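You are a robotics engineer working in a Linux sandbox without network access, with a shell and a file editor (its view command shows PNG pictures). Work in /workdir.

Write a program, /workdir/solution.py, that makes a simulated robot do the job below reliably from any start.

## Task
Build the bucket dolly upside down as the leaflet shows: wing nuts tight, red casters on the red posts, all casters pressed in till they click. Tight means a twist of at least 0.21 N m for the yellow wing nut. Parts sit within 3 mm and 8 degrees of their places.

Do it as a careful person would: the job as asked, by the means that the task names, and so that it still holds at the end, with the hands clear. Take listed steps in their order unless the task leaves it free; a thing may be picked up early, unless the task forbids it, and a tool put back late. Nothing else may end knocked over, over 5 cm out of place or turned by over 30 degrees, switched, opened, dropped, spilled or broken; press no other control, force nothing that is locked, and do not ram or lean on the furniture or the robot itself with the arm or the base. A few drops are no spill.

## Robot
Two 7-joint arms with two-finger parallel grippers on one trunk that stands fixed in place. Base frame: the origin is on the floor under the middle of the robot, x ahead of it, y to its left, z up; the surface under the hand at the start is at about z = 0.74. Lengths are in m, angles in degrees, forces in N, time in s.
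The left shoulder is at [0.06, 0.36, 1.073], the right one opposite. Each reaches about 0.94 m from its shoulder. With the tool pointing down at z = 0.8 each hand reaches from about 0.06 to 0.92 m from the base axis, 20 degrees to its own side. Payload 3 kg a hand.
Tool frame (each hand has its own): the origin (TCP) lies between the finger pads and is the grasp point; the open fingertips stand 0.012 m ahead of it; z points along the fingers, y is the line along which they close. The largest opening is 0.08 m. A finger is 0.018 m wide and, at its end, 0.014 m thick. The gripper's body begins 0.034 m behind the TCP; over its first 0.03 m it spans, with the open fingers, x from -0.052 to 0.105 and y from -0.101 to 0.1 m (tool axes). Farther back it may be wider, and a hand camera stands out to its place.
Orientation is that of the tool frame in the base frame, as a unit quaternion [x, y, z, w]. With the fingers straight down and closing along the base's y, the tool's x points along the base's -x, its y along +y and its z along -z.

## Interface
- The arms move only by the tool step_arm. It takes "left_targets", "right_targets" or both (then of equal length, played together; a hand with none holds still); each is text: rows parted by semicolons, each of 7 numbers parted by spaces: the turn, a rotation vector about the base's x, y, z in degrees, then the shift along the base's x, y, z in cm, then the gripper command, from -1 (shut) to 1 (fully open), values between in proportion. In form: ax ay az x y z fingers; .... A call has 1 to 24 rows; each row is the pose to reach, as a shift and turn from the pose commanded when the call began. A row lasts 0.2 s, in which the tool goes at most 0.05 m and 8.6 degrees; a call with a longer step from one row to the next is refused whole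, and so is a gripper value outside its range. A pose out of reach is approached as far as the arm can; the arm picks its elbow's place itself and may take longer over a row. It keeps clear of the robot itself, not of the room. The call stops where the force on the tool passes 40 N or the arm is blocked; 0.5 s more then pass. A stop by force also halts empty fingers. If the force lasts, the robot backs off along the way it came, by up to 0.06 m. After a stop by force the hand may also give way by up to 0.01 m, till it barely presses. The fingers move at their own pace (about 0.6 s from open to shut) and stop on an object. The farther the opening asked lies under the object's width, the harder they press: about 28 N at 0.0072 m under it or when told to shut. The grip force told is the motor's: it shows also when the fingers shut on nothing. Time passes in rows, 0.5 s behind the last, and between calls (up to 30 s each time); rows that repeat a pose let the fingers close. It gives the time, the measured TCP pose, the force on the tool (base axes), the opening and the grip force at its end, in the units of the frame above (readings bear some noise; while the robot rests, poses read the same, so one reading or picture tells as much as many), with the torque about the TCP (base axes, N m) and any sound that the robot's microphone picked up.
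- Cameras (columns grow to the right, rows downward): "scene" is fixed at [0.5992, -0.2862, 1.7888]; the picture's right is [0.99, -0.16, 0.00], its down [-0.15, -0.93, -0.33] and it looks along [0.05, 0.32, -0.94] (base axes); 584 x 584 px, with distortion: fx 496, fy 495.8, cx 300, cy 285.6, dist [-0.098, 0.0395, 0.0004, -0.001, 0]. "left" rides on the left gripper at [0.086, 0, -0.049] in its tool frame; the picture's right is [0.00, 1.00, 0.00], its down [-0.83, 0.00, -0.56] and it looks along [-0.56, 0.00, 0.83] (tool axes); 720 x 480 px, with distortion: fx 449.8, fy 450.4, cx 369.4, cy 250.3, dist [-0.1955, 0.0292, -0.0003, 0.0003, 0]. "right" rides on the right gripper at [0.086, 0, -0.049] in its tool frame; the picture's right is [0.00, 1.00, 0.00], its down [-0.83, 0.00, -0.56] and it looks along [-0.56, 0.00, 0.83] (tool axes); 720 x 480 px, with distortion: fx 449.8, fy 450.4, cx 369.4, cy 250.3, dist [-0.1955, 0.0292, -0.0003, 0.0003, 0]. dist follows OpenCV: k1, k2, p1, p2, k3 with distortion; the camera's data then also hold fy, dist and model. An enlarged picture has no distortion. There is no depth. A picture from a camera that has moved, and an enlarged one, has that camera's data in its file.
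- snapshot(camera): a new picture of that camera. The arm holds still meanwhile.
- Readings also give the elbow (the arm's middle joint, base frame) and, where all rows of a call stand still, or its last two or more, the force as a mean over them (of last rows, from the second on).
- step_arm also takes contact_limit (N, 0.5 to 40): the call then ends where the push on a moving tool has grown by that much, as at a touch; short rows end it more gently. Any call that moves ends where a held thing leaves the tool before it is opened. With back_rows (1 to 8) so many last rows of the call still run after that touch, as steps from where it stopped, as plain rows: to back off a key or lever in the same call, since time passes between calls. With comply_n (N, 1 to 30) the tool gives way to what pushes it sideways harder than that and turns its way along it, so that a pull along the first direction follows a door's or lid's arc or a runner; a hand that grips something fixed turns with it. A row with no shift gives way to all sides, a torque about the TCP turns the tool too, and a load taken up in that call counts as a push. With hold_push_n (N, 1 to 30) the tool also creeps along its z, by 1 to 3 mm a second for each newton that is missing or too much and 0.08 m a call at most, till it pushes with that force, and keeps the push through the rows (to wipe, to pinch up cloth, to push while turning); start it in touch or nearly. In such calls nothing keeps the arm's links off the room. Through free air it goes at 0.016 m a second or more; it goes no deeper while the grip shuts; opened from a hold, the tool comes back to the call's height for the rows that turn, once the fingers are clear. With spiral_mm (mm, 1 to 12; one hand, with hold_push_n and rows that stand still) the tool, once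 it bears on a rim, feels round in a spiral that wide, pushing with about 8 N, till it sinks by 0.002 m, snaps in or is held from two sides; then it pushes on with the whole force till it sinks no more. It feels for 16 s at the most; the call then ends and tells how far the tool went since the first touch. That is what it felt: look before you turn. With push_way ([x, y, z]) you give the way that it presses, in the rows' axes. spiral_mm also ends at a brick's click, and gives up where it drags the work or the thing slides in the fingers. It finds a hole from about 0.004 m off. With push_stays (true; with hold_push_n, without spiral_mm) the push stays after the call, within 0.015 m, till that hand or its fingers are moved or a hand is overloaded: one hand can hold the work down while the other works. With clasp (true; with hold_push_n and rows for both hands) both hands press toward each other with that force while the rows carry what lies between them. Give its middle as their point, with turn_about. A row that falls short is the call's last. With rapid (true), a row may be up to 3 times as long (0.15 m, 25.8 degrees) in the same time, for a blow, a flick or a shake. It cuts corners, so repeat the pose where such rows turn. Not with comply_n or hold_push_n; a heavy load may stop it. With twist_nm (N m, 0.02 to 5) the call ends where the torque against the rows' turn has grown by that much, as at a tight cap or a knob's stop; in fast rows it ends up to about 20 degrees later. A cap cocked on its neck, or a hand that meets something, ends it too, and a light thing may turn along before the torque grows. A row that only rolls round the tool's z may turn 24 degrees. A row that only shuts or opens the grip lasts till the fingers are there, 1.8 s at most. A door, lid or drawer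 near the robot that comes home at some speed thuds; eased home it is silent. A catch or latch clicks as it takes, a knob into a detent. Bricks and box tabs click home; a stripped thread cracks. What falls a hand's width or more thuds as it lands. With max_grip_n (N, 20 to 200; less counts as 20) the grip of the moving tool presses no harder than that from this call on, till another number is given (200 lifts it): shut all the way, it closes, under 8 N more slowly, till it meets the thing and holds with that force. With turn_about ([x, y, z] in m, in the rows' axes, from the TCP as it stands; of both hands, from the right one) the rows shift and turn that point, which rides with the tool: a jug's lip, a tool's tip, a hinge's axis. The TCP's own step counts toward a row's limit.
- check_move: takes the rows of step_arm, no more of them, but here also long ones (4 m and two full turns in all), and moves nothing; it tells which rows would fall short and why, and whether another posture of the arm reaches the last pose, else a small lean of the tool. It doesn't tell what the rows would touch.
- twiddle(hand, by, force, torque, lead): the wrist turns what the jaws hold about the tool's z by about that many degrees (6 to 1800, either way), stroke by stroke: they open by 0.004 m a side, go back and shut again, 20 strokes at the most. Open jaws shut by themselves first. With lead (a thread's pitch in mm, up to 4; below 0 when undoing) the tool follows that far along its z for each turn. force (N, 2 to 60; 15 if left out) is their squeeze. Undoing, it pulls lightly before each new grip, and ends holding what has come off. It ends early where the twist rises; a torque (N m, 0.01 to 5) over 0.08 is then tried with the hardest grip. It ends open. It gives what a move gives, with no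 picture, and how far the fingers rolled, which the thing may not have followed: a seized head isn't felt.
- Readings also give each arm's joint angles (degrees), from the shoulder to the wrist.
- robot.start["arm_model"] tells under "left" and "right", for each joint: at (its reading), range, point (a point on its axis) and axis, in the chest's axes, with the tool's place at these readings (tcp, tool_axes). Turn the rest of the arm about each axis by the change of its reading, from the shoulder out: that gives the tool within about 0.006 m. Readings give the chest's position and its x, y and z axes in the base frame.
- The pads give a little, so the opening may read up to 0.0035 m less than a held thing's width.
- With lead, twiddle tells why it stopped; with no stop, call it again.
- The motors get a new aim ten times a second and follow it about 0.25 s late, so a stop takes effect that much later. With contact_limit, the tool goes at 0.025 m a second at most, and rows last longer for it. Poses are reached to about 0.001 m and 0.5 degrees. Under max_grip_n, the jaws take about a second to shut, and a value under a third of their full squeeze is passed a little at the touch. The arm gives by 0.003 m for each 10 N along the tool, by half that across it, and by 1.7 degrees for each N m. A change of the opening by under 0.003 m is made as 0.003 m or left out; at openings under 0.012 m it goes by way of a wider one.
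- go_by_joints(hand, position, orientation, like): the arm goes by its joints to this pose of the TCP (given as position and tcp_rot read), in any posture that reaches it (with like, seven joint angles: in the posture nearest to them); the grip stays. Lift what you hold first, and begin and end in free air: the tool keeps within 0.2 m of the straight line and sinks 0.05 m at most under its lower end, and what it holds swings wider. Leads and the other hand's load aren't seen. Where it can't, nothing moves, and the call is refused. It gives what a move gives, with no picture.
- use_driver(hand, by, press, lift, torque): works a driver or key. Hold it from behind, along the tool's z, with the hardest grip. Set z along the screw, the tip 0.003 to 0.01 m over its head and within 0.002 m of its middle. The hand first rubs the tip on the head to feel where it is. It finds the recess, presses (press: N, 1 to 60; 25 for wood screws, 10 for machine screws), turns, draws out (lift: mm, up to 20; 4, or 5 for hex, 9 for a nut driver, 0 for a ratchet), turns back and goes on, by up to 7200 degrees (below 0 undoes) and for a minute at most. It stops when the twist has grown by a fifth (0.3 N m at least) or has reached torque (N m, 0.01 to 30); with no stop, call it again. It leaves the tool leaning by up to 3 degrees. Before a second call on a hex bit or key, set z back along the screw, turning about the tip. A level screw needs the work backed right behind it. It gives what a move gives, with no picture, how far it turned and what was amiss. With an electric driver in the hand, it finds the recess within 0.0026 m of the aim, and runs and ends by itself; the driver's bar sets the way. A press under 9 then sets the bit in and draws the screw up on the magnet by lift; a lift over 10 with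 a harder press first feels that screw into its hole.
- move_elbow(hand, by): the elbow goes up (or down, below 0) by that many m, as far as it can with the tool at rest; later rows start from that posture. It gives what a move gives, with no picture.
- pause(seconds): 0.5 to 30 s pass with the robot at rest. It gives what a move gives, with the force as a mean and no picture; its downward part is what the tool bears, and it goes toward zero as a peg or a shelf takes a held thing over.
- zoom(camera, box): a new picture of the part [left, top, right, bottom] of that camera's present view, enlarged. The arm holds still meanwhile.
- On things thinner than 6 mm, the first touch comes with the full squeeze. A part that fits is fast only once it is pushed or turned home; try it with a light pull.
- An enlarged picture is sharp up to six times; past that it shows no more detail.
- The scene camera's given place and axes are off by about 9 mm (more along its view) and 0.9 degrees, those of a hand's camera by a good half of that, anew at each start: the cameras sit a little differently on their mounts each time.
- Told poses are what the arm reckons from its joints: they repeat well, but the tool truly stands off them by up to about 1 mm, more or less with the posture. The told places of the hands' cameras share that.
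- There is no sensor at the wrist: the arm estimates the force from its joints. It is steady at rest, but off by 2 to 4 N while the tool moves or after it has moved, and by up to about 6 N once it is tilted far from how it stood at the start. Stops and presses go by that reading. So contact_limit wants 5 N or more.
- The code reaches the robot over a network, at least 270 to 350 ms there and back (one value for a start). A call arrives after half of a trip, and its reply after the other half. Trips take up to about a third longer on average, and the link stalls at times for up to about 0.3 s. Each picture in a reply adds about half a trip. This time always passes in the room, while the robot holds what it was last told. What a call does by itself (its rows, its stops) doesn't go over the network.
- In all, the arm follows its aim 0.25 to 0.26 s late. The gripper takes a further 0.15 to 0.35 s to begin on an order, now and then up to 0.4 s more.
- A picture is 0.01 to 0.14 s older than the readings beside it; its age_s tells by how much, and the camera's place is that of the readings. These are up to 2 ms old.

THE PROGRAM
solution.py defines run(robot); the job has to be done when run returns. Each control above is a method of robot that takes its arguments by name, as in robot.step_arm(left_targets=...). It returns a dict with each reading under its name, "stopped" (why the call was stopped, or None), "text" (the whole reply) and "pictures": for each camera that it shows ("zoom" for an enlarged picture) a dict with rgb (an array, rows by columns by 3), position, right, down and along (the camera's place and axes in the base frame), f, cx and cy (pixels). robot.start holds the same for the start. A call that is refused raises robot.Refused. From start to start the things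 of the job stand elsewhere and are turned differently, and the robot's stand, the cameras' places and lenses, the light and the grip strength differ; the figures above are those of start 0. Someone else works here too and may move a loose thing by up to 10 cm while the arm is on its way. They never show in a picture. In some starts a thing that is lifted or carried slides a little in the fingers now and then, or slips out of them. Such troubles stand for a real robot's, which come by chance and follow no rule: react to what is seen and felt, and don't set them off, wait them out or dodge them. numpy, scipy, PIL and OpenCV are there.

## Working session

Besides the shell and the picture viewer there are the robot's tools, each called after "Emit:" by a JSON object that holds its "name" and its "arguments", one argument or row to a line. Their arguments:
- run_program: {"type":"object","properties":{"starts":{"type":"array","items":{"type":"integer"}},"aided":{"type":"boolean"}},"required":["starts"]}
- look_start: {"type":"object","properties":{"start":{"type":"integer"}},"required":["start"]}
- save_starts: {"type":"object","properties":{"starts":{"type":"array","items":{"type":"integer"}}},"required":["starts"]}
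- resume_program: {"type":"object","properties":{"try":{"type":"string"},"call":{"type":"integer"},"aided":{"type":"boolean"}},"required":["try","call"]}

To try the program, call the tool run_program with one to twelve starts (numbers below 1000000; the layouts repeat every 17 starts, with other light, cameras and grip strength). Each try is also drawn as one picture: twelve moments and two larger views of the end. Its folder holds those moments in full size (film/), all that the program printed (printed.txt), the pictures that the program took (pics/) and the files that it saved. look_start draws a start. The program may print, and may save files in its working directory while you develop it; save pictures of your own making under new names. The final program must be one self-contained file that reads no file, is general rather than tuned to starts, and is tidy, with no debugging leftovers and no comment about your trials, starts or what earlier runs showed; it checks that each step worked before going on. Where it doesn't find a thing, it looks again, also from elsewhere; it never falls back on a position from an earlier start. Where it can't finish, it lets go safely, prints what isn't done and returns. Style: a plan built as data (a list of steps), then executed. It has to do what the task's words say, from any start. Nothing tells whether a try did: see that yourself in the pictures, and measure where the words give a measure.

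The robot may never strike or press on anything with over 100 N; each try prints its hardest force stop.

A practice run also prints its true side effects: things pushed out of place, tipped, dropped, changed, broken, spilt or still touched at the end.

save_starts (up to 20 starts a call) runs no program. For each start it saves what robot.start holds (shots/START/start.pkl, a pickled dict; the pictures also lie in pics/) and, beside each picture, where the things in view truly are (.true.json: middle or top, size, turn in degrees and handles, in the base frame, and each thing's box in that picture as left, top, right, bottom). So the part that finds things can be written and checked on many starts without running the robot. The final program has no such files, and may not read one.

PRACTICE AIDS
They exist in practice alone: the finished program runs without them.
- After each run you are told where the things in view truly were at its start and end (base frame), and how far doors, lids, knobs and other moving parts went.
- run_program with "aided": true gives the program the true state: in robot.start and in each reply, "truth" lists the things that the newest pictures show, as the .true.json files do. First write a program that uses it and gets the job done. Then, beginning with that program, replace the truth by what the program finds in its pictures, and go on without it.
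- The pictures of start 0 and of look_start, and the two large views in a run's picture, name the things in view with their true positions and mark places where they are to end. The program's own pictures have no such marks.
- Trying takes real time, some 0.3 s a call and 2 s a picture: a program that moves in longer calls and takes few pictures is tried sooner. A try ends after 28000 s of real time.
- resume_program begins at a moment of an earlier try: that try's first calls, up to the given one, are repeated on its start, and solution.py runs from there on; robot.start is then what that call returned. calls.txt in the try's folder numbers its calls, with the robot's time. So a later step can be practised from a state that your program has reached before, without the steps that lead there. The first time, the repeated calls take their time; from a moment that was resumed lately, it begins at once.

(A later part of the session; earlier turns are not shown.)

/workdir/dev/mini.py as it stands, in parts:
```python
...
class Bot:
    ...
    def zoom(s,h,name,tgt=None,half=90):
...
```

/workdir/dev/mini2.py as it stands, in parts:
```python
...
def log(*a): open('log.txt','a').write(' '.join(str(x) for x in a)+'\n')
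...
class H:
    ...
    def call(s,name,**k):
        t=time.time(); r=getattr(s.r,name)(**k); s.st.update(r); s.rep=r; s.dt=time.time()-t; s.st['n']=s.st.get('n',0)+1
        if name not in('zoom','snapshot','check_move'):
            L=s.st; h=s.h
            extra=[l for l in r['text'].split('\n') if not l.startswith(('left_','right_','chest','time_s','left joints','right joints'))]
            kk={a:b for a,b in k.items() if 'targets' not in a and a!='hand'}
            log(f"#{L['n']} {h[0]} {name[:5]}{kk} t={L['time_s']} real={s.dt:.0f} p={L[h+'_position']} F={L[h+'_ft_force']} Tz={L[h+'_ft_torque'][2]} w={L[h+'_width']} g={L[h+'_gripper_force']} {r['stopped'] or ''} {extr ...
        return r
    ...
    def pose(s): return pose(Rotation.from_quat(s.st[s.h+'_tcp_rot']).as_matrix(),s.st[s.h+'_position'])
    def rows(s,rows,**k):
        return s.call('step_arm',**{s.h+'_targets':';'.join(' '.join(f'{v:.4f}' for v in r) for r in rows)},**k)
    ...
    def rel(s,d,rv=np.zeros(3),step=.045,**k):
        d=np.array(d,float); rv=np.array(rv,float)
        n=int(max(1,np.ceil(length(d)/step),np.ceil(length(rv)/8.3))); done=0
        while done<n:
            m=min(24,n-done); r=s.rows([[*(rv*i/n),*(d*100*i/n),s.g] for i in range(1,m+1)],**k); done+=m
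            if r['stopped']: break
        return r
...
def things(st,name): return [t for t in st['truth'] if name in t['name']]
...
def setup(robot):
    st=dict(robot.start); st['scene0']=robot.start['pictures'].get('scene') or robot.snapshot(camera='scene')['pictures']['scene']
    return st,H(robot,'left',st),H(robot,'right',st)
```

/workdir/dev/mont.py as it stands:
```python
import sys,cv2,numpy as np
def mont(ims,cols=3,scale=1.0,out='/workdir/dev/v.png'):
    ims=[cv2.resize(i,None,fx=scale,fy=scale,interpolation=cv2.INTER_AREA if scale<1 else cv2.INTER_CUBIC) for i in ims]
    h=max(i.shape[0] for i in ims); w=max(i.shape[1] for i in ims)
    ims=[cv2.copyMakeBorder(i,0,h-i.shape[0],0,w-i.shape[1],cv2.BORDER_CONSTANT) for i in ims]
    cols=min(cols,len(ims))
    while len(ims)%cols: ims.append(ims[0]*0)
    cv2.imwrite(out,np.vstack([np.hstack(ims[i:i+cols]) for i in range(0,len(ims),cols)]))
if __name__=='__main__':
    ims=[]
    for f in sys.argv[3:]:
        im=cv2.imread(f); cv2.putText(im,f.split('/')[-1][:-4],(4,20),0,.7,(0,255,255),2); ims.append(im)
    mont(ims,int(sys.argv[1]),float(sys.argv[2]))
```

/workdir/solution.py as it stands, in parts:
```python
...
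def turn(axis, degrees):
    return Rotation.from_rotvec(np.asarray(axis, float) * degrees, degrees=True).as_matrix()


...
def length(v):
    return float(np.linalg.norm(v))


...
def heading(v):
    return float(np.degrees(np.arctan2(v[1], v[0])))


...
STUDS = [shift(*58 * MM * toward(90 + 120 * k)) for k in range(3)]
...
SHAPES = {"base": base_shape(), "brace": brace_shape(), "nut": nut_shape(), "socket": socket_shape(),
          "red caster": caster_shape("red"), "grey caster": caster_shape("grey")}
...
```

```bash
cd /workdir; cat src/d_view.py src/e_fit.py dev/common.py dev/mini2.py dev/e4.py
```

```text
# ---------------------------------------------------------------- pictures

def soft(value, width):
    return np.clip(0.5 + value / (2 * width), 0, 1)


class View:
    """One picture with its camera. The mount is the camera's true place within its told one."""

    def __init__(self, picture, camera):
        self.camera = camera
        axes = Rotation.from_matrix(np.array([picture[k] for k in ("right", "down", "along")]).T).as_matrix()
        self.told = pose(axes, picture["position"])
        self.f = np.array([picture["f"], picture.get("fy", picture["f"])])
        self.centre = np.array([picture["cx"], picture["cy"]]) - 0.5
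        self.dist = np.array(picture.get("dist", np.zeros(5)), float)
        self.rgb = np.asarray(picture["rgb"])
        self.size = np.array(self.rgb.shape[1::-1])
        self.smooth = cv2.GaussianBlur(self.rgb.astype(np.float32), (0, 0), 0.8)
        self.blockers = []
        self._colours = None

    @property
    def place(self):
        return self.told @ self.camera.mount

    @property
    def eye(self):
        return self.place[:3, 3]

    def pixels_of_local(self, q):
        xy = q[..., :2] / np.maximum(q[..., 2:], 1e-3)
        x, y = xy[..., 0], xy[..., 1]
        r2 = np.minimum(x * x + y * y, 2.0)
        k1, k2, p1, p2, k3 = self.dist
        gain = 1 + r2 * (k1 + r2 * (k2 + r2 * k3))
        bent = np.stack([x * gain + 2 * p1 * x * y + p2 * (r2 + 2 * x * x),
                         y * gain + p1 * (r2 + 2 * y * y) + 2 * p2 * x * y], axis=-1)
        return bent * self.f + self.centre

    def pixels(self, points):
        return self.pixels_of_local(apply(inverse(self.place), points))

    def rays(self, pixels):
        matrix = np.array([[self.f[0], 0, self.centre[0]], [0, self.f[1], self.centre[1]], [0, 0, 1]])
        xy = cv2.undistortPointsIter(np.asarray(pixels, float).reshape(-1, 1, 2), matrix, self.dist, None, None,
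                                     (cv2.TERM_CRITERIA_COUNT, 30, 0)).reshape(-1, 2)
        return unit(np.c_[xy, np.ones(len(xy))]) @ self.place[:3, :3].T

    def on_level(self, pixels, height):
        rays = self.rays(pixels)
        return self.eye + rays * ((height - self.eye[2]) / np.minimum(rays[:, 2], -1e-3))[:, None]

    def inside(self, pixels, border=2):
        return np.all((pixels >= border) & (pixels <= self.size - 1 - border), axis=-1)

    def pixel_size(self, point):
        return length(point - self.eye) / self.f[0]

    @property
    def colours(self):
        """For each pixel, how much it looks like each of COLOURS (0 to 1)."""
        if self._colours is None:
            r, g, b = np.log(self.smooth * self.camera.balance.astype(np.float32) + 10).transpose(2, 0, 1)
            warm, cool = r - g, b - g
            neutral = soft(0.15 - np.abs(warm), 0.05) * soft(cool + 0.2, 0.06) * soft(0.2 - cool, 0.05)
            maps = dict(grey=neutral, white=neutral,
                        red=soft(warm - 0.52, 0.1) * soft(cool + 0.4, 0.1),
                        blue=soft(cool - 0.27, 0.08) * soft(-warm - 0.02, 0.1),
                        yellow=soft(-cool - 0.72, 0.12) * soft(0.42 - warm, 0.08),
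                        teal=soft(-warm - 0.3, 0.1) * soft(0.18 - cool, 0.06))
            self._colours = np.dstack([maps[name] for name in COLOURS])
        return self._colours


def sample(image, pixels):
    """Bilinear values of an image at a (rows, columns, 2) array of pixels."""
    pixels = np.asarray(pixels, np.float32)
    return cv2.remap(image, pixels[..., 0], pixels[..., 1], cv2.INTER_LINEAR, borderMode=cv2.BORDER_REPLICATE)


def nearest(image, pixels):
    u = np.clip(np.rint(pixels[..., 0]), 0, image.shape[1] - 1).astype(int)
    v = np.clip(np.rint(pixels[..., 1]), 0, image.shape[0] - 1).astype(int)
    return image[v, u]


# ---------------------------------------------------------------- fitting shapes to the edges in pictures

Edges = namedtuple("Edges", "view index normal found weight")


def find_edges(view, shape, at, reach):
    """Looks across each visible edge of the shape, within reach (m), for its match in the picture."""
    index, outward = shape.seen_edges(apply(inverse(at), view.eye))
    points = apply(at, shape.points[index])
    pixels = view.pixels(points)
    keep = view.inside(pixels, 3)
    for blocker, place in view.blockers:
        if keep.any():
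            keep[keep] = ~blocker.hides(apply(inverse(place), points[keep]), apply(inverse(place), view.eye), 1.5 * MM)
    if keep.sum() < 8:
        return None
    index, outward, points, pixels = index[keep], outward[keep], points[keep], pixels[keep]
    step = view.pixels(points + 0.2 * MM * shape.along[index] @ at[:3, :3].T) - pixels
    along = unit(step)
    normal = np.c_[along[:, 1], -along[:, 0]]
    off = np.sum((view.pixels(points + 0.2 * MM * outward @ at[:3, :3].T) - pixels) * normal, axis=1)
    normal[off < 0] *= -1
    size = view.pixel_size(points.mean(axis=0))
    span = float(np.clip(reach / size, 1.6, 40))
    offsets = np.arange(-int(span) - 3, int(span) + 4)
    line = pixels[:, None] + offsets[None, :, None] * normal[:, None]
    profile = sum(sample(view.smooth, line + k * along[:, None]) for k in (-1.5, 0, 1.5)) / 3
    change = np.linalg.norm(profile[:, 2:] - profile[:, :-2], axis=2)
    strength = change / (0.5 * profile[:, 1:-1].mean(axis=2) + 60)
    peak = (change[:, 1:-1] >= change[:, :-2]) & (change[:, 1:-1] > change[:, 2:])
    middle = offsets[2:-2]
    own = nearest(view.colours, line[:, :-4])[np.arange(len(index)), :, shape.colour[index]]
    fitting = np.where(outward.any(axis=1)[:, None], 0.35 + 0.65 * own, 1.0)
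    merit = peak * np.sqrt(strength[:, 1:-1]) * fitting * np.exp(-0.5 * (middle / (0.7 * span)) ** 2)
    row, best = np.arange(len(index)), merit.argmax(axis=1)
    before, top, after = (change[row, best + k] for k in range(3))
    fine = np.clip(0.5 * (before - after) / np.minimum(before - 2 * top + after, -1e-6), -0.5, 0.5)
    weight = peak[row, best] * np.clip((strength[row, best + 1] - 0.03) / 0.12, 0, 1) * fitting[row, best]
    foreshortening = np.clip(np.linalg.norm(step, axis=1) * size / (0.2 * MM), 0, 1)
    return Edges(view, index, normal, pixels + (middle[best] + fine)[:, None] * normal,
                 np.c_[weight * foreshortening, foreshortening])


def edge_misses(edges, points, at):
    """Pixels from each model edge to its match, and their slopes for moves of the thing and of the camera."""
    view = edges.view
    to_camera = inverse(view.place) @ at
    local = apply(to_camera, points)
    pixels = view.pixels_of_local(local)
    slope = np.stack([np.sum((view.pixels_of_local(local + 1e-5 * axis) - pixels) * edges.normal, axis=1)
                      for axis in np.eye(3)], axis=1) / 1e-5
    own = slope @ to_camera[:3, :3]
    return (np.sum((edges.found - pixels) * edges.normal, axis=1),
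            np.c_[np.cross(points, own), own], -np.c_[np.cross(local, slope), slope])


def spread(turn_degrees, shift_mm):
    """How far a pose may be off, per axis of its own frame."""
    return np.r_[np.radians(turn_degrees) * np.ones(3), np.asarray(shift_mm) * MM * np.ones(3)]


FREE = spread(60, 50)
UPRIGHT = spread((0.02, 0.02, 60), 50)
ARM_ERROR = spread(0.06, 0.3)
MOUNT_ERROR = spread(0.6, 7)


def fit(shape, at, views, reaches, doubt=FREE, calibrate=None):
    """Moves the shape onto the edges in the views; with calibrate, that camera's mount is fitted too."""
    expected = at
    for reach in reaches:
        matches = [e for e in (find_edges(v, shape, at, reach * MM) for v in views) if e is not None]
        for _ in range(2):
            prior = np.r_[doubt, MOUNT_ERROR] ** -2.0
            normal = np.diag(prior)
            pull = -prior * np.r_[six_of(inverse(expected) @ at), six_of(calibrate.mount) if calibrate else np.zeros(6)]
            for edges in matches:
                miss, by_thing, by_camera = edge_misses(edges, shape.points[edges.index], at)
                scale = max(0.8, 0.35 * reach * MM / edges.view.pixel_size(at[:3, 3]))
                weight = edges.weight[:, 0] / (1 + (miss / scale) ** 2) ** 2 / (2 * scale) ** 2
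                slopes = np.c_[by_thing, by_camera * (edges.view.camera is calibrate), by_camera]
                h, g = slopes.T @ (slopes * weight[:, None]), slopes.T @ (weight * miss)
                gain = h[:12, 12:] @ np.linalg.inv(h[12:, 12:] + np.diag(edges.view.camera.shake ** -2.0))
                normal += h[:12, :12] - gain @ h[12:, :12]
                pull += g[:12] - gain @ g[12:]
            step = np.linalg.solve(normal, pull)
            at = at @ small_motion(step[:6])
            if calibrate:
                calibrate.mount = calibrate.mount @ small_motion(step[6:])
    return at


def match_quality(shape, at, views, tolerance=0.6):
    """The share of the shape's visible edges that the pictures show within the tolerance (mm)."""
    met = seen = 0.0
    for view in views:
        size = view.pixel_size(at[:3, 3])
        limit = max(0.9, tolerance * MM / size)
        edges = find_edges(view, shape, at, 2 * limit * size)
        if edges is not None:
            miss = edge_misses(edges, shape.points[edges.index], at)[0]
            met += np.sum(np.minimum(2 * edges.weight[:, 0], edges.weight[:, 1]) * np.exp(-0.5 * (miss / limit) ** 2))
            seen += edges.weight[:, 1].sum()
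    return met / seen if seen > 15 else 0.0

import pickle,glob,os,sys,time
for _f in sorted(glob.glob('/workdir/src/[a-h]_*.py')): exec(compile(open(_f).read(),_f,'exec'))
from mont import mont
class Cam0:
    def __init__(s): s.mount=np.eye(4); s.balance=np.ones(3); s.shake=ARM_ERROR
def loadview(path,cam):
    p=pickle.load(open(path+'.pkl','rb')); p['rgb']=cv2.imread(path+'.png')[:,:,::-1].copy()
    v=View(p,cam); v.meta=p; v.name=path.split('/')[-1]; return v
def overlay(v,items,scale=2,crop=True,found=None):
    im=cv2.resize(v.rgb[:,:,::-1],None,fx=scale,fy=scale,interpolation=cv2.INTER_CUBIC); allp=[]
    for sh,at in items:
        i,o=sh.seen_edges(apply(inverse(at),v.eye)); P=apply(at,sh.points[i])
        px=(v.pixels(P)+.5)*scale-.5; ok=v.inside(px/scale)
        allp.append(px[ok])
        for p in px[ok]: cv2.circle(im,(int(p[0]*16),int(p[1]*16)),12,(0,255,0),-1,cv2.LINE_AA,4)
    if crop and sum(len(a) for a in allp):
        a=np.vstack(allp); lo=np.maximum(a.min(0)-25,0).astype(int); hi=(a.max(0)+25).astype(int); im=im[lo[1]:hi[1],lo[0]:hi[0]]
    return np.ascontiguousarray(im)
def fitsize(im,w=580,h=440):
    s=min(w/im.shape[1],h/im.shape[0]); return cv2.resize(im,None,fx=s,fy=s,interpolation=cv2.INTER_AREA if s<1 else cv2.INTER_CUBIC)

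import time,pickle
def log(*a): open('log.txt','a').write(' '.join(str(x) for x in a)+'\n')
np.set_printoptions(precision=4,suppress=True,linewidth=200)
def tool(yaw=0,pitch=0,roll=0):
    return turn(Z,yaw)@turn(Y,-pitch)@turn(X,roll)@np.diag([-1.,1,-1])
CAM=pose(np.array([[0,1,0],[-.8269,0,-.5623],[-.5623,0,.8269]]).T,[.086,0,-.049])
class Cam0:
    def __init__(s): s.mount=np.eye(4); s.balance=np.ones(3); s.shake=ARM_ERROR
class H:
    def __init__(s,robot,h,st):
        s.r=robot; s.h=h; s.st=st; s.cam=Cam0(); s.g=1.0 if st[h+'_gripper_force']<5 else -1.0
        if s.g>0: s.g=min(1,st[h+'_width']/.04-1)
    def call(s,name,**k):
        t=time.time(); r=getattr(s.r,name)(**k); s.st.update(r); s.rep=r; s.dt=time.time()-t; s.st['n']=s.st.get('n',0)+1
        if name not in('zoom','snapshot','check_move'):
            L=s.st; h=s.h
            extra=[l for l in r['text'].split('\n') if not l.startswith(('left_','right_','chest','time_s','left joints','right joints'))]
            kk={a:b for a,b in k.items() if 'targets' not in a and a!='hand'}
            log(f"#{L['n']} {h[0]} {name[:5]}{kk} t={L['time_s']} real={s.dt:.0f} p={L[h+'_position']} F={L[h+'_ft_force']} Tz={L[h+'_ft_torque'][2]} w={L[h+'_width']} g={L[h+'_gripper_force']} {r['stopped'] or ''} {extra or ''}")
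        return r
    @property
    def pose(s): return pose(Rotation.from_quat(s.st[s.h+'_tcp_rot']).as_matrix(),s.st[s.h+'_position'])
    def rows(s,rows,**k):
        return s.call('step_arm',**{s.h+'_targets':';'.join(' '.join(f'{v:.4f}' for v in r) for r in rows)},**k)
    def move(s,T,g=None,step=.045,**k):
        T0=s.pose
        if g is not None: s.g=g
        rv=Rotation.from_matrix(T[:3,:3]@T0[:3,:3].T).as_rotvec(degrees=True); d=T[:3,3]-T0[:3,3]
        return s.rel(d,rv,step,**k)
    def rel(s,d,rv=np.zeros(3),step=.045,**k):
        d=np.array(d,float); rv=np.array(rv,float)
        n=int(max(1,np.ceil(length(d)/step),np.ceil(length(rv)/8.3))); done=0
        while done<n:
            m=min(24,n-done); r=s.rows([[*(rv*i/n),*(d*100*i/n),s.g] for i in range(1,m+1)],**k); done+=m
            if r['stopped']: break
        return r
    def hold(s,n,**k): return s.rows([[0,0,0,0,0,0,s.g]]*n,**k)
    def grip(s,g,**k): s.g=g; return s.hold(1,**k)
    def aim(s,tgt,dist,yaw,pitch):
        R=tool(yaw,pitch); return s.move(pose(R,np.array(tgt)-dist*(R@CAM[:3,2])-R@CAM[:3,3]))
    def look(s,name,box=None):
        r=s.call('zoom',camera=s.h,box=box) if box else s.call('snapshot',camera=s.h)
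        p=dict(r['pictures']['zoom' if box else s.h]); v=View(p,s.cam); v.tool=s.pose
        p.update(pose=s.pose,truth=r.get('truth'),hand=s.h,width=s.st[s.h+'_width'],mount=s.cam.mount)
        cv2.imwrite(name+'.png',p.pop('rgb')[:,:,::-1]); pickle.dump(p,open(name+'.pkl','wb')); return v
    def scene(s,name,tgt,half=50):
        c=s.st['scene0']; u,v=View(c,Cam0()).pixels(np.array(tgt))
        r=s.call('zoom',camera='scene',box=[int(np.clip(x,0,584)) for x in(u-half,v-half,u+half,v+half)]); cv2.imwrite(name+'.png',r['pictures']['zoom']['rgb'][:,:,::-1])
def things(st,name): return [t for t in st['truth'] if name in t['name']]
def tr(st,name,near=None):
    T=things(st,name)
    if near is not None: T=sorted(T,key=lambda t:length(np.array(t['centre'])[:2]-np.array(near)[:2]))[:1]
    log('   truth',[(t['name'],t['centre'],t['yaw'],t['tilt'],t['foot_top_z']) for t in T]); return T
def basepose(t): return pose(turn(Z,t['yaw']),[*t['centre'][:2],.74])@shift(0,-.0128,0)
def desc(T): return f"{(T[:3,3]*1000).round(2)} yaw {heading(T[:3,0]):.2f} zaxis {T[:3,2].round(3)}"
def setup(robot):
    st=dict(robot.start); st['scene0']=robot.start['pictures'].get('scene') or robot.snapshot(camera='scene')['pictures']['scene']
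    return st,H(robot,'left',st),H(robot,'right',st)
def run(robot):
    st,L,R=setup(robot); S=SHAPES
    L.cam.mount=small_motion(np.array([0.0031,-0.0032,-0.0016,-0.0022,0.0055,0.007]))
    B=pose(turn(Z,-91.8),[.6731,-.0456,.7395]); stud=B@STUDS[2]
    w=lambda mm: mm/40-1
    def roll(deg,dz,g,pre=[],post=[],rate=22.6,**k):
        n=int(np.ceil(abs(deg)/rate)); L.g=g
        return L.rows([[0,0,0,0,0,0,x] for x in pre]+[[0,0,deg*i/n,0,0,dz*100*i/n,g] for i in range(1,n+1)]+[[0,0,deg,0,0,dz*100,x] for x in post],**k)
    L.grip(w(20)); roll(-90,-.00025,w(20),twist_nm=.12); tr(st,'nut',stud[:3,3])
    for k in range(12):
        roll(180,0,w(37),[w(37)],[w(20)]); L.g=w(20)
        r=roll(-180,-.0005,w(20),twist_nm=.15)
        if r['stopped']: break
    L.look('n5',[190,240,550,480]); tr(st,'nut',stud[:3,3]); tr(st,'dolly'); log(st['left_joint angles'])
    L.call('pause',seconds=.5)
    for k in range(10):
        roll(-5,0,w(20),rate=2.5); tr(st,'nut',stud[:3,3]); tr(st,'dolly')
    L.grip(w(37)); L.rel([0,0,.1])
    t=tr(st,'socket',[.613,.168])[0]; P=pose(None,[*t['centre'][:2],t['foot_top_z'][0]])
    L.move(pose(tool(0),P[:3,3]+[0,0,.16]));L.move(pose(tool(0),P[:3,3]+[0,0,.09]),g=w(40))
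    v=L.look('s0',[200,130,540,360]); P=fit(S['socket'],P,[v],[3,2,1,.7],spread(.02,(5,5,.5))); log('socket',desc(P),match_quality(S['socket'],P,[v]))
    L.move(pose(tool(0),P[:3,3]+[0,0,.038])); L.grip(-1); G=inverse(L.pose)@P; L.rel([0,0,.1])
    post=B@POSTS[3]; log(post[:3,3]); T=pose(L.pose[:3,:3],post[:3,3]+[0,0,POST_TOP+.006+.038]); L.move(shift(0,0,.03)@T); L.move(T)
    v=L.look('s1',[130,160,610,480]); P=fit(S['socket'],L.pose@G,[v],[3,2,1,.7],spread((3,3,.1),2)); B2=fit(S['base'],B,[v],[3,2,1.5,1],spread((.01,.01,1),(3,3,.2)))
    e=(B2@POSTS[3])[:3,3]+[0,0,POST_TOP+.002]-P[:3,3]
    log('held',desc(P),match_quality(S['socket'],P,[v]),'G',desc(inverse(L.pose)@P),'base',desc(B2),'err',e*1000); L.rel(e)
    L.rel([0,0,-.03],step=.003,contact_limit=6); tr(st,'socket',post[:3,3])
    for k in range(4): L.rel([0,0,-.002]); tr(st,'socket',post[:3,3]); tr(st,'dolly')
    L.look('s2',[130,160,610,480]); L.grip(w(40)); L.rel([0,0,.1]); tr(st,'socket',post[:3,3])
    L.move(pose(tool(),[.45,.45,1.05]))
    vs=[]; c=B[:3,3]+[0,0,.05]
    for i,(yaw,pitch,d) in enumerate([(0,0,.3),(70,0,.3),(40,25,.33),(130,0,.3)]):
        R.aim(c,d,yaw,pitch); vs.append(R.look(f'rb{i}'))
    B=fit(S['base'],B,vs,[12,12,10,8,6,4,2,1.5],UPRIGHT,R.cam); log('base',desc(B),match_quality(S['base'],B,vs),six_of(R.cam.mount).round(5).tolist())
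    C=S['red caster']; t=tr(st,'grey caster',[.603,-.295])[0]; P=pose(turn(Z,t['yaw']),[*t['centre'][:2],.774])@shift(-.011)
    Rc=tool(t['yaw']+180); R.move(pose(Rc,P[:3,3]+[0,0,.2]),g=w(50)); R.move(pose(Rc,P[:3,3]+[0,0,.11]))
    v=R.look('c0'); C=S['grey caster']; P=fit(C,P,[v],[3,2,1,.7],spread((1,1,5),(5,5,.5))); log('caster',desc(P),match_quality(C,P,[v]))
    R.move(pose(tool(heading(P[:3,0])+180),apply(P,[.008,0,.036]))); R.grip(-1); G=inverse(R.pose)@P; R.rel([0,0,.12])
    post=B@POSTS[3]; goal=pose(turn(Z,-90),post[:3,3]+[0,0,POST_TOP+.007+STEM+.006]); T=goal@inverse(G); R.move(shift(0,0,.03)@T); R.move(T)
    v=R.look('c1'); P=fit(C,R.pose@G,[v],[3,2,1,.7],spread(3,2)); B2=fit(S['base'],B,[v],[3,2,1.5,1],spread((.01,.01,1),(3,3,.2)))
    e=(B2@POSTS[3])[:3,3]+[0,0,POST_TOP+.007+.002]-apply(P,[0,0,-STEM])
    log('held',desc(P),match_quality(C,P,[v]),'G',desc(inverse(R.pose)@P),'base',desc(B2),'err',e*1000); R.rel(e)
    R.rel([0,0,-.033],step=.003,contact_limit=6); tr(st,'grey caster',post[:3,3])
    for k in range(8): R.rel([0,0,-.002]); tr(st,'grey caster',post[:3,3]); tr(st,'dolly')
    R.look('c2')
```

View /workdir/start0/pics/000_scene.png

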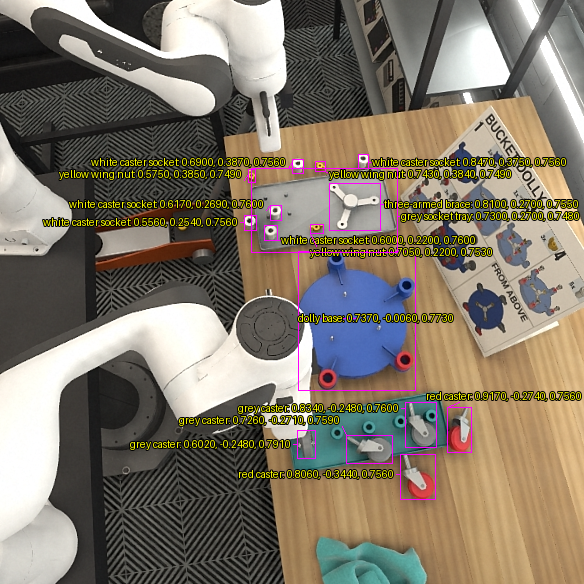

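```bash
cd /workdir; ls runs; cat runs/006_start1/log.txt | cut -c1-220 | tail -30; cat dev/short.sh; tail -5 runs/006_start1/calls.txt | cut -c1-200
```

```text
002_start13
003_start0
003_start1
003_start11
003_start3
004_start0
005_start1
006_start1
#58 r step_{} t=205.2 real=1 p=[0.6088, -0.2894, 0.8957] F=[15.2, -14.3, 13.3] Tz=-0.07 w=0.0 g=20.1  ['right hand out of reach, approached as far as the arm can: row 1 (row 1: the arm would meet the other arm; short by 
#59 r step_{} t=206.2 real=3 p=[0.6088, -0.2894, 0.8957] F=[15.3, -14.3, 13.3] Tz=-0.05 w=0.0 g=20.5  ['right hand out of reach, approached as far as the arm can: row 1 (row 1: the arm would meet the other arm; short by 
held [ 602.24 -285.67  783.12] yaw -92.63 zaxis [ 0.019 -0.015  1.   ] 0.23776111522275287 G [  2.58   2.77 112.77] yaw -0.51 zaxis [-0.039  0.015 -0.999] base [679.88 -46.37 727.23] yaw -92.17 zaxis [-0. -0.  1.] err [-
#61 r step_{} t=207.8 real=2 p=[0.6088, -0.2893, 0.8957] F=[15.3, -14.4, 13.3] Tz=-0.05 w=0.0 g=20.3  ['right hand out of reach, approached as far as the arm can: row 1 (row 1: the arm would meet the other arm; short by 
#62 r step_{'contact_limit': 6} t=209.7 real=2 p=[0.6092, -0.2875, 0.891] F=[4.7, -1.2, 1.2] Tz=0.0 w=0.0 g=20.6 stopped in row 4 (right hand): the force on the tool changed by as much as was asked (hand on the other arm
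   truth [('grey caster', [0.603, -0.295, 0.791], -93.0, 0, [0.747, 0.835])]
#63 r step_{} t=210.7 real=1 p=[0.609, -0.2881, 0.8895] F=[1.3, -1.0, 1.7] Tz=0.01 w=0.0 g=20.1  ['hardest press of base, trunk or arm so far: 327 N', 'stops so far: 2, the hardest at 240 N']
   truth [('grey caster', [0.603, -0.295, 0.791], -93.0, 0, [0.747, 0.835])]
   truth [('dolly base', [0.687, -0.045, 0.773], -93.0, 0, [0.74, 0.806])]
#64 r step_{} t=211.7 real=1 p=[0.6093, -0.2883, 0.8872] F=[2.1, -1.3, 3.5] Tz=0.06 w=0.0 g=20.6  ['hardest press of base, trunk or arm so far: 327 N', 'stops so far: 2, the hardest at 240 N']
   truth [('grey caster', [0.603, -0.295, 0.791], -93.0, 0, [0.747, 0.835])]
   truth [('dolly base', [0.687, -0.045, 0.773], -93.0, 0, [0.74, 0.806])]
#65 r step_{} t=212.7 real=1 p=[0.6091, -0.2883, 0.8861] F=[1.7, -1.4, 4.5] Tz=-0.02 w=0.0 g=20.0  ['hardest press of base, trunk or arm so far: 327 N', 'stops so far: 2, the hardest at 240 N']
   truth [('grey caster', [0.603, -0.295, 0.791], -93.0, 0, [0.747, 0.835])]
   truth [('dolly base', [0.687, -0.045, 0.773], -93.0, 0, [0.74, 0.806])]
#66 r step_{} t=213.7 real=1 p=[0.6096, -0.2888, 0.884] F=[2.5, -2.0, 5.2] Tz=-0.01 w=0.0 g=20.3  ['hardest press of base, trunk or arm so far: 327 N', 'stops so far: 2, the hardest at 240 N']
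   truth [('grey caster', [0.603, -0.295, 0.791], -93.0, 0, [0.747, 0.835])]
   truth [('dolly base', [0.687, -0.045, 0.773], -93.0, 0, [0.74, 0.806])]
#67 r step_{} t=214.7 real=1 p=[0.6093, -0.2886, 0.8826] F=[2.7, -2.1, 6.1] Tz=0.08 w=0.0 g=20.9  ['hardest press of base, trunk or arm so far: 327 N', 'stops so far: 2, the hardest at 240 N']
   truth [('grey caster', [0.603, -0.295, 0.791], -93.0, 0, [0.747, 0.835])]
   truth [('dolly base', [0.687, -0.045, 0.773], -93.0, 0, [0.74, 0.806])]
#68 r step_{} t=215.7 real=1 p=[0.6095, -0.2887, 0.8807] F=[3.9, -2.3, 6.9] Tz=0.06 w=0.0 g=20.9  ['hardest press of base, trunk or arm so far: 327 N', 'stops so far: 2, the hardest at 240 N']
   truth [('grey caster', [0.603, -0.295, 0.791], -93.0, 0, [0.747, 0.835])]
   truth [('dolly base', [0.687, -0.045, 0.773], -93.0, 0, [0.74, 0.806])]
#69 r step_{} t=216.7 real=1 p=[0.6093, -0.2886, 0.8792] F=[3.2, -2.6, 7.8] Tz=-0.01 w=0.0 g=20.7  ['hardest press of base, trunk or arm so far: 327 N', 'stops so far: 2, the hardest at 240 N']
   truth [('grey caster', [0.603, -0.295, 0.791], -93.0, 0, [0.747, 0.835])]
   truth [('dolly base', [0.687, -0.045, 0.773], -93.0, 0, [0.74, 0.806])]
#70 r step_{} t=217.7 real=2 p=[0.6097, -0.2891, 0.8769] F=[3.3, -2.6, 8.1] Tz=0.03 w=0.0 g=20.1  ['hardest press of base, trunk or arm so far: 327 N', 'stops so far: 2, the hardest at 240 N']
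   truth [('grey caster', [0.603, -0.295, 0.791], -93.0, 0, [0.747, 0.835])]
   truth [('dolly base', [0.687, -0.045, 0.773], -93.0, 0, [0.74, 0.806])]
sed -e 's/stopped in row \([0-9]*\) ([a-z]* hand): /STOP\1 /; s/the force on the tool changed by as much as was asked/force/; s/; the commanded pose now lies on the row.s line, as far along as the tool got//g; s/\["stopped in row[^"]*"/[/; s/yellow wing nut/nut/; s/white caster socket/sock/; s/dolly base/base/; s/step_{}//; s/real=[0-9]* //; s/   truth //' 
108 214.7 s step_arm
109 215.7 s step_arm
110 216.7 s step_arm
111 217.7 s step_arm
112 218.0 s snapshot
```

```bash
cd /workdir; head -60 runs/006_start1/log.txt | sh dev/short.sh | cut -c1-200; sed -n 38,66p runs/006_start1/calls.txt | tr '\n' ';'
```

```text
#1 l  t=110.3 p=[0.6424, -0.0935, 0.8051] F=[-1.2, 0.2, 0.4] Tz=0.05 w=0.0293 g=37.7  
#2 l step_{'twist_nm': 0.12} t=112.0 p=[0.6417, -0.0933, 0.8051] F=[-1.0, -1.0, 1.6] Tz=-0.09 w=0.0292 g=37.2  
[('nut', [0.642, -0.093, 0.795], -93.0, 0, [0.786, 0.805])]
#3 l  t=116.0 p=[0.6424, -0.0932, 0.8054] F=[-0.5, 1.1, -0.2] Tz=0.12 w=0.0292 g=34.6  
#4 l step_{'twist_nm': 0.15} t=118.4 p=[0.6416, -0.0932, 0.8052] F=[-2.4, -0.7, 4.3] Tz=-0.12 w=0.0292 g=34.6  
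#5 l  t=122.2 p=[0.6422, -0.0933, 0.8051] F=[-0.9, 0.3, 0.6] Tz=0.06 w=0.0292 g=35.3  
#6 l step_{'twist_nm': 0.15} t=124.6 p=[0.6422, -0.0932, 0.8047] F=[-2.3, 0.2, 0.6] Tz=-0.07 w=0.0292 g=35.2  
#7 l  t=129.1 p=[0.6424, -0.0931, 0.8047] F=[-0.7, -0.3, 1.3] Tz=-0.01 w=0.0292 g=35.3  
#8 l step_{'twist_nm': 0.15} t=132.3 p=[0.6418, -0.0936, 0.8041] F=[-1.5, 0.2, 0.3] Tz=-0.03 w=0.0292 g=35.6  
#9 l  t=136.3 p=[0.6423, -0.0933, 0.8041] F=[0.1, -0.5, 0.9] Tz=-0.05 w=0.0292 g=34.9  
#10 l step_{'twist_nm': 0.15} t=139.4 p=[0.642, -0.0935, 0.8037] F=[-1.2, -0.7, 0.6] Tz=-0.06 w=0.0292 g=35.4 STOP8 the torque grew by the amount asked; the commanded pose is now the measured one ['st
[('nut', [0.643, -0.093, 0.793], -68.0, 0, [0.784, 0.803])]
[('base', [0.687, -0.045, 0.773], -93.0, 0, [0.74, 0.806])]
[18.4, 57.6, 27.3, 75.5, -28.5, 53.7, -106.5]
#12 l pause{'seconds': 0.5} t=141.2 p=[0.6419, -0.0935, 0.8037] F=[-1.8, -0.3, 1.4] Tz=-0.09 w=0.0292 g=35.2  
#13 l  t=142.4 p=[0.6419, -0.0934, 0.8037] F=[-1.9, -0.4, 1.5] Tz=0.11 w=0.0292 g=35.3  
[('nut', [0.643, -0.093, 0.793], -73.0, 0, [0.784, 0.803])]
[('base', [0.687, -0.045, 0.773], -93.0, 0, [0.74, 0.806])]
#14 l  t=143.6 p=[0.6419, -0.0933, 0.8037] F=[-0.6, 0.8, 1.6] Tz=-0.08 w=0.0292 g=34.8  
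[('nut', [0.643, -0.093, 0.793], -78.0, 0, [0.784, 0.803])]
[('base', [0.687, -0.045, 0.773], -93.0, 0, [0.74, 0.806])]
#15 l  t=144.8 p=[0.6419, -0.0933, 0.8037] F=[-0.5, 0.1, 1.2] Tz=-0.05 w=0.0292 g=34.9  
[('nut', [0.643, -0.093, 0.793], -83.0, 0, [0.784, 0.803])]
[('base', [0.687, -0.045, 0.773], -93.0, 0, [0.74, 0.806])]
#16 l  t=146.1 p=[0.6419, -0.0932, 0.8037] F=[-0.8, 0.0, 0.8] Tz=-0.16 w=0.0292 g=35.1  
[('nut', [0.643, -0.093, 0.793], -88.0, 0, [0.784, 0.803])]
[('base', [0.687, -0.045, 0.773], -93.0, 0, [0.74, 0.806])]
#17 l  t=147.2 p=[0.6419, -0.0932, 0.8037] F=[-0.4, -0.1, 1.7] Tz=-0.09 w=0.0292 g=34.7  
[('nut', [0.643, -0.093, 0.793], -93.0, 0, [0.784, 0.803])]
[('base', [0.687, -0.045, 0.773], -93.0, 0, [0.74, 0.806])]
#18 l  t=148.5 p=[0.6419, -0.0931, 0.8036] F=[0.5, 0.0, 1.9] Tz=0.1 w=0.0292 g=35.0  
[('nut', [0.643, -0.093, 0.793], -98.0, 0, [0.784, 0.803])]
[('base', [0.687, -0.045, 0.773], -93.0, 0, [0.74, 0.806])]
#19 l  t=149.7 p=[0.6419, -0.0931, 0.8038] F=[0.2, 0.5, 1.6] Tz=0.09 w=0.0292 g=35.2  
[('nut', [0.643, -0.093, 0.793], -103.0, 0, [0.784, 0.803])]
[('base', [0.687, -0.045, 0.773], -93.0, 0, [0.74, 0.806])]
#20 l  t=150.9 p=[0.6419, -0.0931, 0.8038] F=[0.5, -0.8, 0.5] Tz=-0.08 w=0.0292 g=34.9  
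[('nut', [0.643, -0.093, 0.793], -108.0, 0, [0.784, 0.803])]
[('base', [0.687, -0.045, 0.773], -93.0, 0, [0.74, 0.806])]
#21 l  t=152.1 p=[0.642, -0.093, 0.8038] F=[0.1, 0.0, 0.9] Tz=0.12 w=0.0292 g=35.5  
[('nut', [0.643, -0.093, 0.793], -113.0, 0, [0.784, 0.803])]
[('base', [0.687, -0.045, 0.773], -93.0, 0, [0.74, 0.806])]
#22 l  t=153.3 p=[0.642, -0.0929, 0.8038] F=[-0.3, -0.3, 0.6] Tz=0.0 w=0.0292 g=34.8  
[('nut', [0.643, -0.093, 0.793], -118.0, 0, [0.784, 0.803])]
[('base', [0.687, -0.045, 0.773], -93.0, 0, [0.74, 0.806])]
#23 l  t=154.7 p=[0.642, -0.0929, 0.8038] F=[0.0, -0.5, 0.5] Tz=0.01 w=0.0371 g=0.1  
#24 l  t=156.1 p=[0.6421, -0.0931, 0.9041] F=[-0.1, 0.1, 0.4] Tz=0.05 w=0.0371 g=0.0  
[('sock', [0.613, 0.168, 0.76], -92.0, 0, [0.744, 0.776])]
#25 l  t=159.1 p=[0.6292, 0.0263, 0.9041] F=[-0.7, -0.2, 2.2] Tz=0.27 w=0.0371 g=0.0  ['left hand out of reach, approached as far as the arm can: row 9 (row 9: joint 7 at its end (1 is at the shoulder
#26 l  t=160.6 p=[0.6289, 0.0259, 0.904] F=[-0.7, -0.2, 2.3] Tz=0.12 w=0.0401 g=0.2  ['left hand out of reach, approached as far as the arm can: row 1 (row 1: joint 7 at its end (1 is at the shoulder)
socket [613.48 166.85 743.98] yaw -0.00 zaxis [0. 0. 1.] 0.9663157601761265
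#28 l  t=162.1 p=[0.6289, 0.0258, 0.904] F=[-0.6, -0.2, 2.3] Tz=0.13 w=0.0401 g=0.0  ['left hand out of reach, approached as far as the arm can: row 1 (row 1: joint 7 at its end (1 is at the shoulder)
#29 l  t=163.5 p=[0.6289, 0.0258, 0.904] F=[-0.6, -0.2, 2.3] Tz=0.13 w=0.0 g=29.5  
#30 l  t=164.8 p=[0.6292, 0.0262, 0.959] F=[0.0, -0.7, 1.3] Tz=-0.11 w=0.0 g=29.0  ['left hand out of reach, approached as far as the arm can: row 2 (row 2: joint 7 at its end (1 is at the shoulder); 
[ 0.5614 -0.1215  0.7395]
#31 l  t=166.6 p=[0.5617, -0.1203, 0.8789] F=[-0.5, 0.4, 1.1] Tz=-0.1 w=0.0 g=29.6  
#32 l  t=167.6 p=[0.5613, -0.122, 0.8497] F=[-1.4, 0.7, 1.6] Tz=-0.04 w=0.0 g=29.1  
held [544.41  18.88 689.54] yaw 0.41 zaxis [-0.003 -0.002  1.   ] 0.08570605214603136 G [-137.55   32.61  160.63] yaw -97.06 zaxis [-0.     0.005 -1.   ] base [673.02 -45.89 739.51] yaw -91.92 zaxis [
#34 l  t=170.2 p=[0.5743, -0.2367, 0.9459] F=[-0.5, -1.3, 0.7] Tz=-0.09 w=0.0 g=29.3  ['left hand out of reach, approached as far as the arm can: row 5 (row 5: joint 7 at its end (1 is at the shoulder
#35 l step_{'contact_limit': 6} t=173.0 p=[0.5743, -0.2364, 0.9163] F=[-0.3, -0.7, 2.4] Tz=0.13 w=0.0 g=29.6  
38 55.0 s zoom;39 108.0 s twiddle;40 108.3 s zoom;41 108.8 s snapshot;42 110.3 s step_arm;43 112.0 s step_arm;44 116.0 s step_arm;45 118.4 s step_arm;46 122.2 s step_arm;47 124.6 s step_arm;48 129.1 s step_arm;49 132.3 s step_arm;50 136.3 s step_arm;51 139.4 s step_arm;52 139.7 s zoom;53 141.2 s pause;54 142.4 s step_arm;55 143.6 s step_arm;56 144.8 s step_arm;57 146.1 s step_arm;58 147.2 s step_arm;59 148.5 s step_arm;60 149.7 s step_arm;61 150.9 s step_arm;62 152.1 s step_arm;63 153.3 s step_arm;64 154.7 s step_arm;65 156.1 s step_arm;66 159.1 s step_arm;
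```

```bash
cd /workdir; cat > dev/e5.py <<'E'
def run(robot):
    st,L,R=setup(robot); S=SHAPES
    B=pose(turn(Z,-91.8),[.6731,-.0456,.7395]); stud=B@STUDS[2]
    w=lambda mm: mm/40-1
    def roll(deg,dz,g,pre=[],post=[],rate=22.6,**k):
        n=int(np.ceil(abs(deg)/rate)); L.g=g
        return L.rows([[0,0,0,0,0,0,x] for x in pre]+[[0,0,deg*i/n,0,0,dz*100*i/n,g] for i in range(1,n+1)]+[[0,0,deg,0,0,dz*100,x] for x in post],**k)
    def both():
        L.call('snapshot',camera='scene')
        n=sorted(things(st,'nut'),key=lambda t:length(np.array(t['centre'])[:2]-stud[:2,3]))[0]; b=things(st,'dolly')[0]
        log('     nut',n['centre'],n['yaw'],n['foot_top_z'],'base',b['centre'],b['yaw']); return n,b
    def tq(n=4):
        v=[L.r.pause(seconds=.5) for i in range(n)]
        log('     Tz',[x['left_ft_torque'][2] for x in v], [x['left_mean force'] for x in v][-1]); return v[-1]
    log(tq()['text'])
    for k in range(3):
        roll(180,0,w(37),[w(37)],[w(20)]); L.g=w(20)
        r=roll(-180,-.0005,w(20),twist_nm=.4); n,b=both()
        if r['stopped']: break
    done=False
    for k in range(4):
        roll(180,0,w(37),[w(37)],[w(20)]); L.g=w(20)
        for j in range(6):
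            r=roll(-30,-.0005/6,w(20),rate=10); n,b=both(); tq(3)
            if abs(b['yaw']+93)>6 or abs(st['left_ft_torque'][2])>.6: done=True; break
        if done: break
    log(tq(8)['text'])
E
cat src/[a-e]_*.py dev/mini2.py dev/e5.py > solution.py
```

```text
(no output)
```

Emit:
{"name": "resume_program", "arguments": {
  "try": "runs/006_start1",
  "call": 62,
  "aided": true
}}

```text
start 1: the program ran to its end; ended at 215 s after 43 calls; force stops 0; side effects: dolly nut2 is still touched; picture: runs/007_start1/film.png
truly, at the start (base frame, m): dolly base middle [0.686, -0.046, 0.773], turned -91.0 degrees; three-armed brace middle [0.824, 0.211, 0.755], turned -92.0 degrees; white caster socket middle [0.757, 0.339, 0.756], turned 113.0 degrees; white caster socket middle [0.6, 0.268, 0.76], turned -158.0 degrees; white caster socket middle [0.613, 0.168, 0.76], turned -92.0 degrees; white caster socket middle [0.562, 0.336, 0.756], turned -92.0 degrees; white caster socket middle [0.622, 0.338, 0.756], turned 16.0 degrees; yellow wing nut middle [0.726, 0.287, 0.753], turned 0.0 degrees; yellow wing nut middle [0.735, 0.242, 0.753], turned -167.0 degrees; yellow wing nut middle [0.718, 0.164, 0.753], turned -2.0 degrees; grey caster middle [0.603, -0.295, 0.791], turned -93.0 degrees; red caster middle [0.708, -0.38, 0.756], turned -144.0 degrees; grey caster middle [0.731, -0.302, 0.791], turned -93.0 degrees; grey caster middle [0.795, -0.306, 0.791], turned -93.0 degrees; red caster middle [0.859, -0.31, 0.791], turned -93.0 degrees; grey socket tray middle [0.744, 0.214, 0.748], turned -92.0 degrees
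truly, at the end (base frame, m): dolly base middle [0.697, -0.056, 0.773], turned -106.0 degrees; three-armed brace middle [0.698, -0.056, 0.787], turned -106.0 degrees; white caster socket middle [0.757, 0.339, 0.756], turned 113.0 degrees; white caster socket middle [0.6, 0.268, 0.76], turned -158.0 degrees; white caster socket middle [0.613, 0.168, 0.76], turned -92.0 degrees; white caster socket middle [0.562, 0.336, 0.756], turned -92.0 degrees; white caster socket middle [0.622, 0.338, 0.756], turned 16.0 degrees; yellow wing nut middle [0.726, 0.287, 0.753], turned 0.0 degrees; yellow wing nut middle [0.735, 0.242, 0.753], turned -167.0 degrees; yellow wing nut middle [0.643, -0.092, 0.791], turned -51.0 degrees; grey caster middle [0.603, -0.295, 0.791], turned -93.0 degrees; red caster middle [0.708, -0.38, 0.756], turned -144.0 degrees; grey caster middle [0.731, -0.302, 0.791], turned -93.0 degrees; grey caster middle [0.795, -0.306, 0.791], turned -93.0 degrees; red caster middle [0.859, -0.31, 0.791], turned -93.0 degrees; teal caster tray middle [0.731, -0.299, 0.757], turned -93.0 degrees
```

```bash
cd /workdir; cat runs/007_start1/log.txt | sh dev/short.sh | cut -c1-200 | head -100
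```

```text
     Tz [0.11, 0.12, 0.16, 0.13] [0.29, 0.1, 1.11]
time_s: 157.7
left_position: [0.6419, -0.0928, 0.8037]
left_tcp_rot: [0.979, -0.203, -0.001, 0.0]
left_ft_force: [0.2, 0.9, 1.5]
left_mean force: [0.29, 0.1, 1.11]
left_ft_torque: [-0.08, 0.06, 0.13]
left_width: 0.0292
left_gripper_force: 34.6
left_joint angles: [14.0, 59.9, 34.0, 75.0, -35.8, 55.8, -148.7]
left_elbow: [0.348, 0.2411, 1.172]
right_position: [0.4499, -0.5, 1.0499]
right_tcp_rot: [0.0, 1.0, 0.0, 0.0]
right_ft_force: [0.5, 0.9, 0.3]
right_mean force: [0.56, 0.94, 0.31]
right_ft_torque: [-0.03, -0.02, -0.07]
right_width: 0.0799
right_gripper_force: 0.2
right_joint angles: [-1.0, -22.9, -18.0, 144.7, -8.2, 57.5, -13.2]
right_elbow: [0.0089, -0.3851, 1.395]
chest position: [-0.0001, -0.0001, 1.073]
chest axes: [[1.0, 0.0, 0.0], [0.0, 1.0, 0.0], [0.0, 0.0, 1.0]]
#1 l  t=161.8 p=[0.6423, -0.0936, 0.8035] F=[-0.1, -0.7, 0.4] Tz=0.32 w=0.0292 g=35.2  
#2 l step_{'twist_nm': 0.4} t=164.2 p=[0.6418, -0.0932, 0.8031] F=[-0.9, -0.6, 1.1] Tz=-0.05 w=0.0292 g=35.2  
     nut [0.641, -0.093, 0.793] 67.0 [0.783, 0.802] base [0.686, -0.045, 0.773] -94.0
#4 l  t=168.4 p=[0.6422, -0.0936, 0.8034] F=[-1.8, 0.2, 1.8] Tz=-0.01 w=0.0292 g=34.4  
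#5 l step_{'twist_nm': 0.4} t=170.8 p=[0.6426, -0.0932, 0.803] F=[-1.2, -0.6, 0.9] Tz=-0.06 w=0.0292 g=35.1  
     nut [0.643, -0.093, 0.792] -114.0 [0.783, 0.802] base [0.688, -0.046, 0.773] -93.0
#7 l  t=174.9 p=[0.6419, -0.0935, 0.803] F=[0.3, 0.0, 1.0] Tz=0.05 w=0.0292 g=35.8  
#8 l step_{'twist_nm': 0.4} t=177.3 p=[0.642, -0.0941, 0.8027] F=[-3.0, -2.3, 4.7] Tz=0.13 w=0.0292 g=35.8  
     nut [0.641, -0.093, 0.792] 66.0 [0.782, 0.801] base [0.686, -0.046, 0.773] -94.0
#10 l  t=181.7 p=[0.642, -0.0933, 0.8026] F=[-0.5, -0.2, 1.7] Tz=0.12 w=0.0292 g=35.0  
#11 l  t=183.1 p=[0.6417, -0.0937, 0.8025] F=[-1.1, -0.3, 1.9] Tz=-0.21 w=0.0292 g=35.6  
     nut [0.641, -0.093, 0.792] 36.0 [0.782, 0.801] base [0.686, -0.046, 0.773] -94.0
     Tz [-0.2, -0.19, -0.2] [-1.36, -0.25, 1.32]
#13 l  t=188.9 p=[0.6415, -0.0935, 0.8025] F=[-2.4, -0.7, 1.8] Tz=-0.09 w=0.0292 g=35.3  
     nut [0.641, -0.092, 0.792] 6.0 [0.782, 0.801] base [0.687, -0.045, 0.773] -94.0
     Tz [-0.07, -0.07, -0.05] [-1.7, -0.37, 2.0]
#15 l  t=194.6 p=[0.6418, -0.0933, 0.8024] F=[-2.9, -0.5, 1.7] Tz=0.35 w=0.0292 g=35.3  
     nut [0.642, -0.092, 0.791] -24.0 [0.782, 0.801] base [0.689, -0.046, 0.773] -96.0
     Tz [0.19, 0.18, 0.17] [-1.39, -0.37, 2.09]
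#17 l  t=200.4 p=[0.6416, -0.093, 0.8023] F=[-2.5, 1.1, 1.8] Tz=0.32 w=0.0292 g=35.4  
     nut [0.643, -0.092, 0.791] -50.0 [0.782, 0.801] base [0.697, -0.056, 0.773] -106.0
     Tz [0.17, 0.15, 0.2] [-2.0, 0.11, 1.21]
     Tz [0.06, 0.09, 0.01, -0.01, 0.06, 0.17, 0.06, 0.01] [-1.68, 0.82, 1.71]
time_s: 215.1
left_position: [0.6417, -0.093, 0.8023]
left_tcp_rot: [0.949, 0.316, 0.0, -0.002]
left_ft_force: [-2.3, 1.3, 1.2]
left_mean force: [-1.68, 0.82, 1.71]
left_ft_torque: [-0.1, -0.02, 0.01]
left_width: 0.0292
left_gripper_force: 35.3
left_joint angles: [20.1, 57.0, 24.7, 75.6, -26.0, 53.1, -92.6]
left_elbow: [0.3351, 0.2218, 1.1821]
right_position: [0.45, -0.5, 1.0499]
right_tcp_rot: [0.0, 1.0, 0.0, 0.0]
right_ft_force: [2.2, 0.7, 0.0]
right_mean force: [2.17, 0.77, 0.04]
right_ft_torque: [-0.08, 0.04, 0.11]
right_width: 0.0799
right_gripper_force: 0.0
right_joint angles: [-1.0, -22.9, -18.0, 144.7, -8.2, 57.5, -13.2]
right_elbow: [0.0089, -0.3851, 1.395]
chest position: [-0.0001, -0.0001, 1.073]
chest axes: [[1.0, 0.0, 0.0], [0.0, 1.0, 0.0], [0.0, 0.0, 1.0]]
```

```bash
cd /workdir; tail -45 runs/007_start1/calls.txt | tr '\n' ';'
cat > dev/e6.py <<'E'
def run(robot):
    st,L,R=setup(robot); S=SHAPES
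    B=pose(turn(Z,-91.8),[.6731,-.0456,.7395]); stud=B@STUDS[2]
    w=lambda mm: mm/40-1
    def roll(deg,dz,g,pre=[],post=[],rate=22.6,**k):
        n=int(np.ceil(abs(deg)/rate)); L.g=g
        return L.rows([[0,0,0,0,0,0,x] for x in pre]+[[0,0,deg*i/n,0,0,dz*100*i/n,g] for i in range(1,n+1)]+[[0,0,deg,0,0,dz*100,x] for x in post],**k)
    def both():
        r=robot.zoom(camera='scene',box=[200,200,500,500]); st.update(r)
        n=sorted(things(st,'nut'),key=lambda t:length(np.array(t['centre'])[:2]-stud[:2,3]))[0]; b=things(st,'dolly')[0]
        log('     nut',n['centre'],n['yaw'],n['foot_top_z'],'base',b['centre'],b['yaw'],'REL',n['yaw']-b['yaw'],'hand',round(heading(L.pose[:3,0]),1)); return n,b
    L.g=w(20); both()
    L.rel([0,0,-.004]); both()
    for j in range(14):
        r=roll(-10,0,w(20),rate=5); n,b=both()
        if 'crack' in r['text']: break
E
cat src/[a-e]_*.py dev/mini2.py dev/e6.py > solution.py
```

```text
61 150.9 s step_arm;62 152.1 s step_arm;63 152.4 s snapshot;64 153.8 s pause;65 155.2 s pause;66 156.4 s pause;67 157.7 s pause;68 161.8 s step_arm;69 164.2 s step_arm;70 164.4 s snapshot;71 168.4 s step_arm;72 170.8 s step_arm;73 171.1 s snapshot;74 174.9 s step_arm;75 177.3 s step_arm;76 177.6 s snapshot;77 181.7 s step_arm;78 183.1 s step_arm;79 183.4 s snapshot;80 184.9 s pause;81 186.2 s pause;82 187.5 s pause;83 188.9 s step_arm;84 189.2 s snapshot;85 190.6 s pause;86 191.9 s pause;87 193.2 s pause;88 194.6 s step_arm;89 194.9 s snapshot;90 196.4 s pause;91 197.7 s pause;92 199.0 s pause;93 200.4 s step_arm;94 200.7 s snapshot;95 202.1 s pause;96 203.4 s pause;97 204.7 s pause;98 206.0 s pause;99 207.3 s pause;100 208.6 s pause;101 209.9 s pause;102 211.2 s pause;103 212.5 s pause;104 213.8 s pause;105 215.1 s pause;
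```

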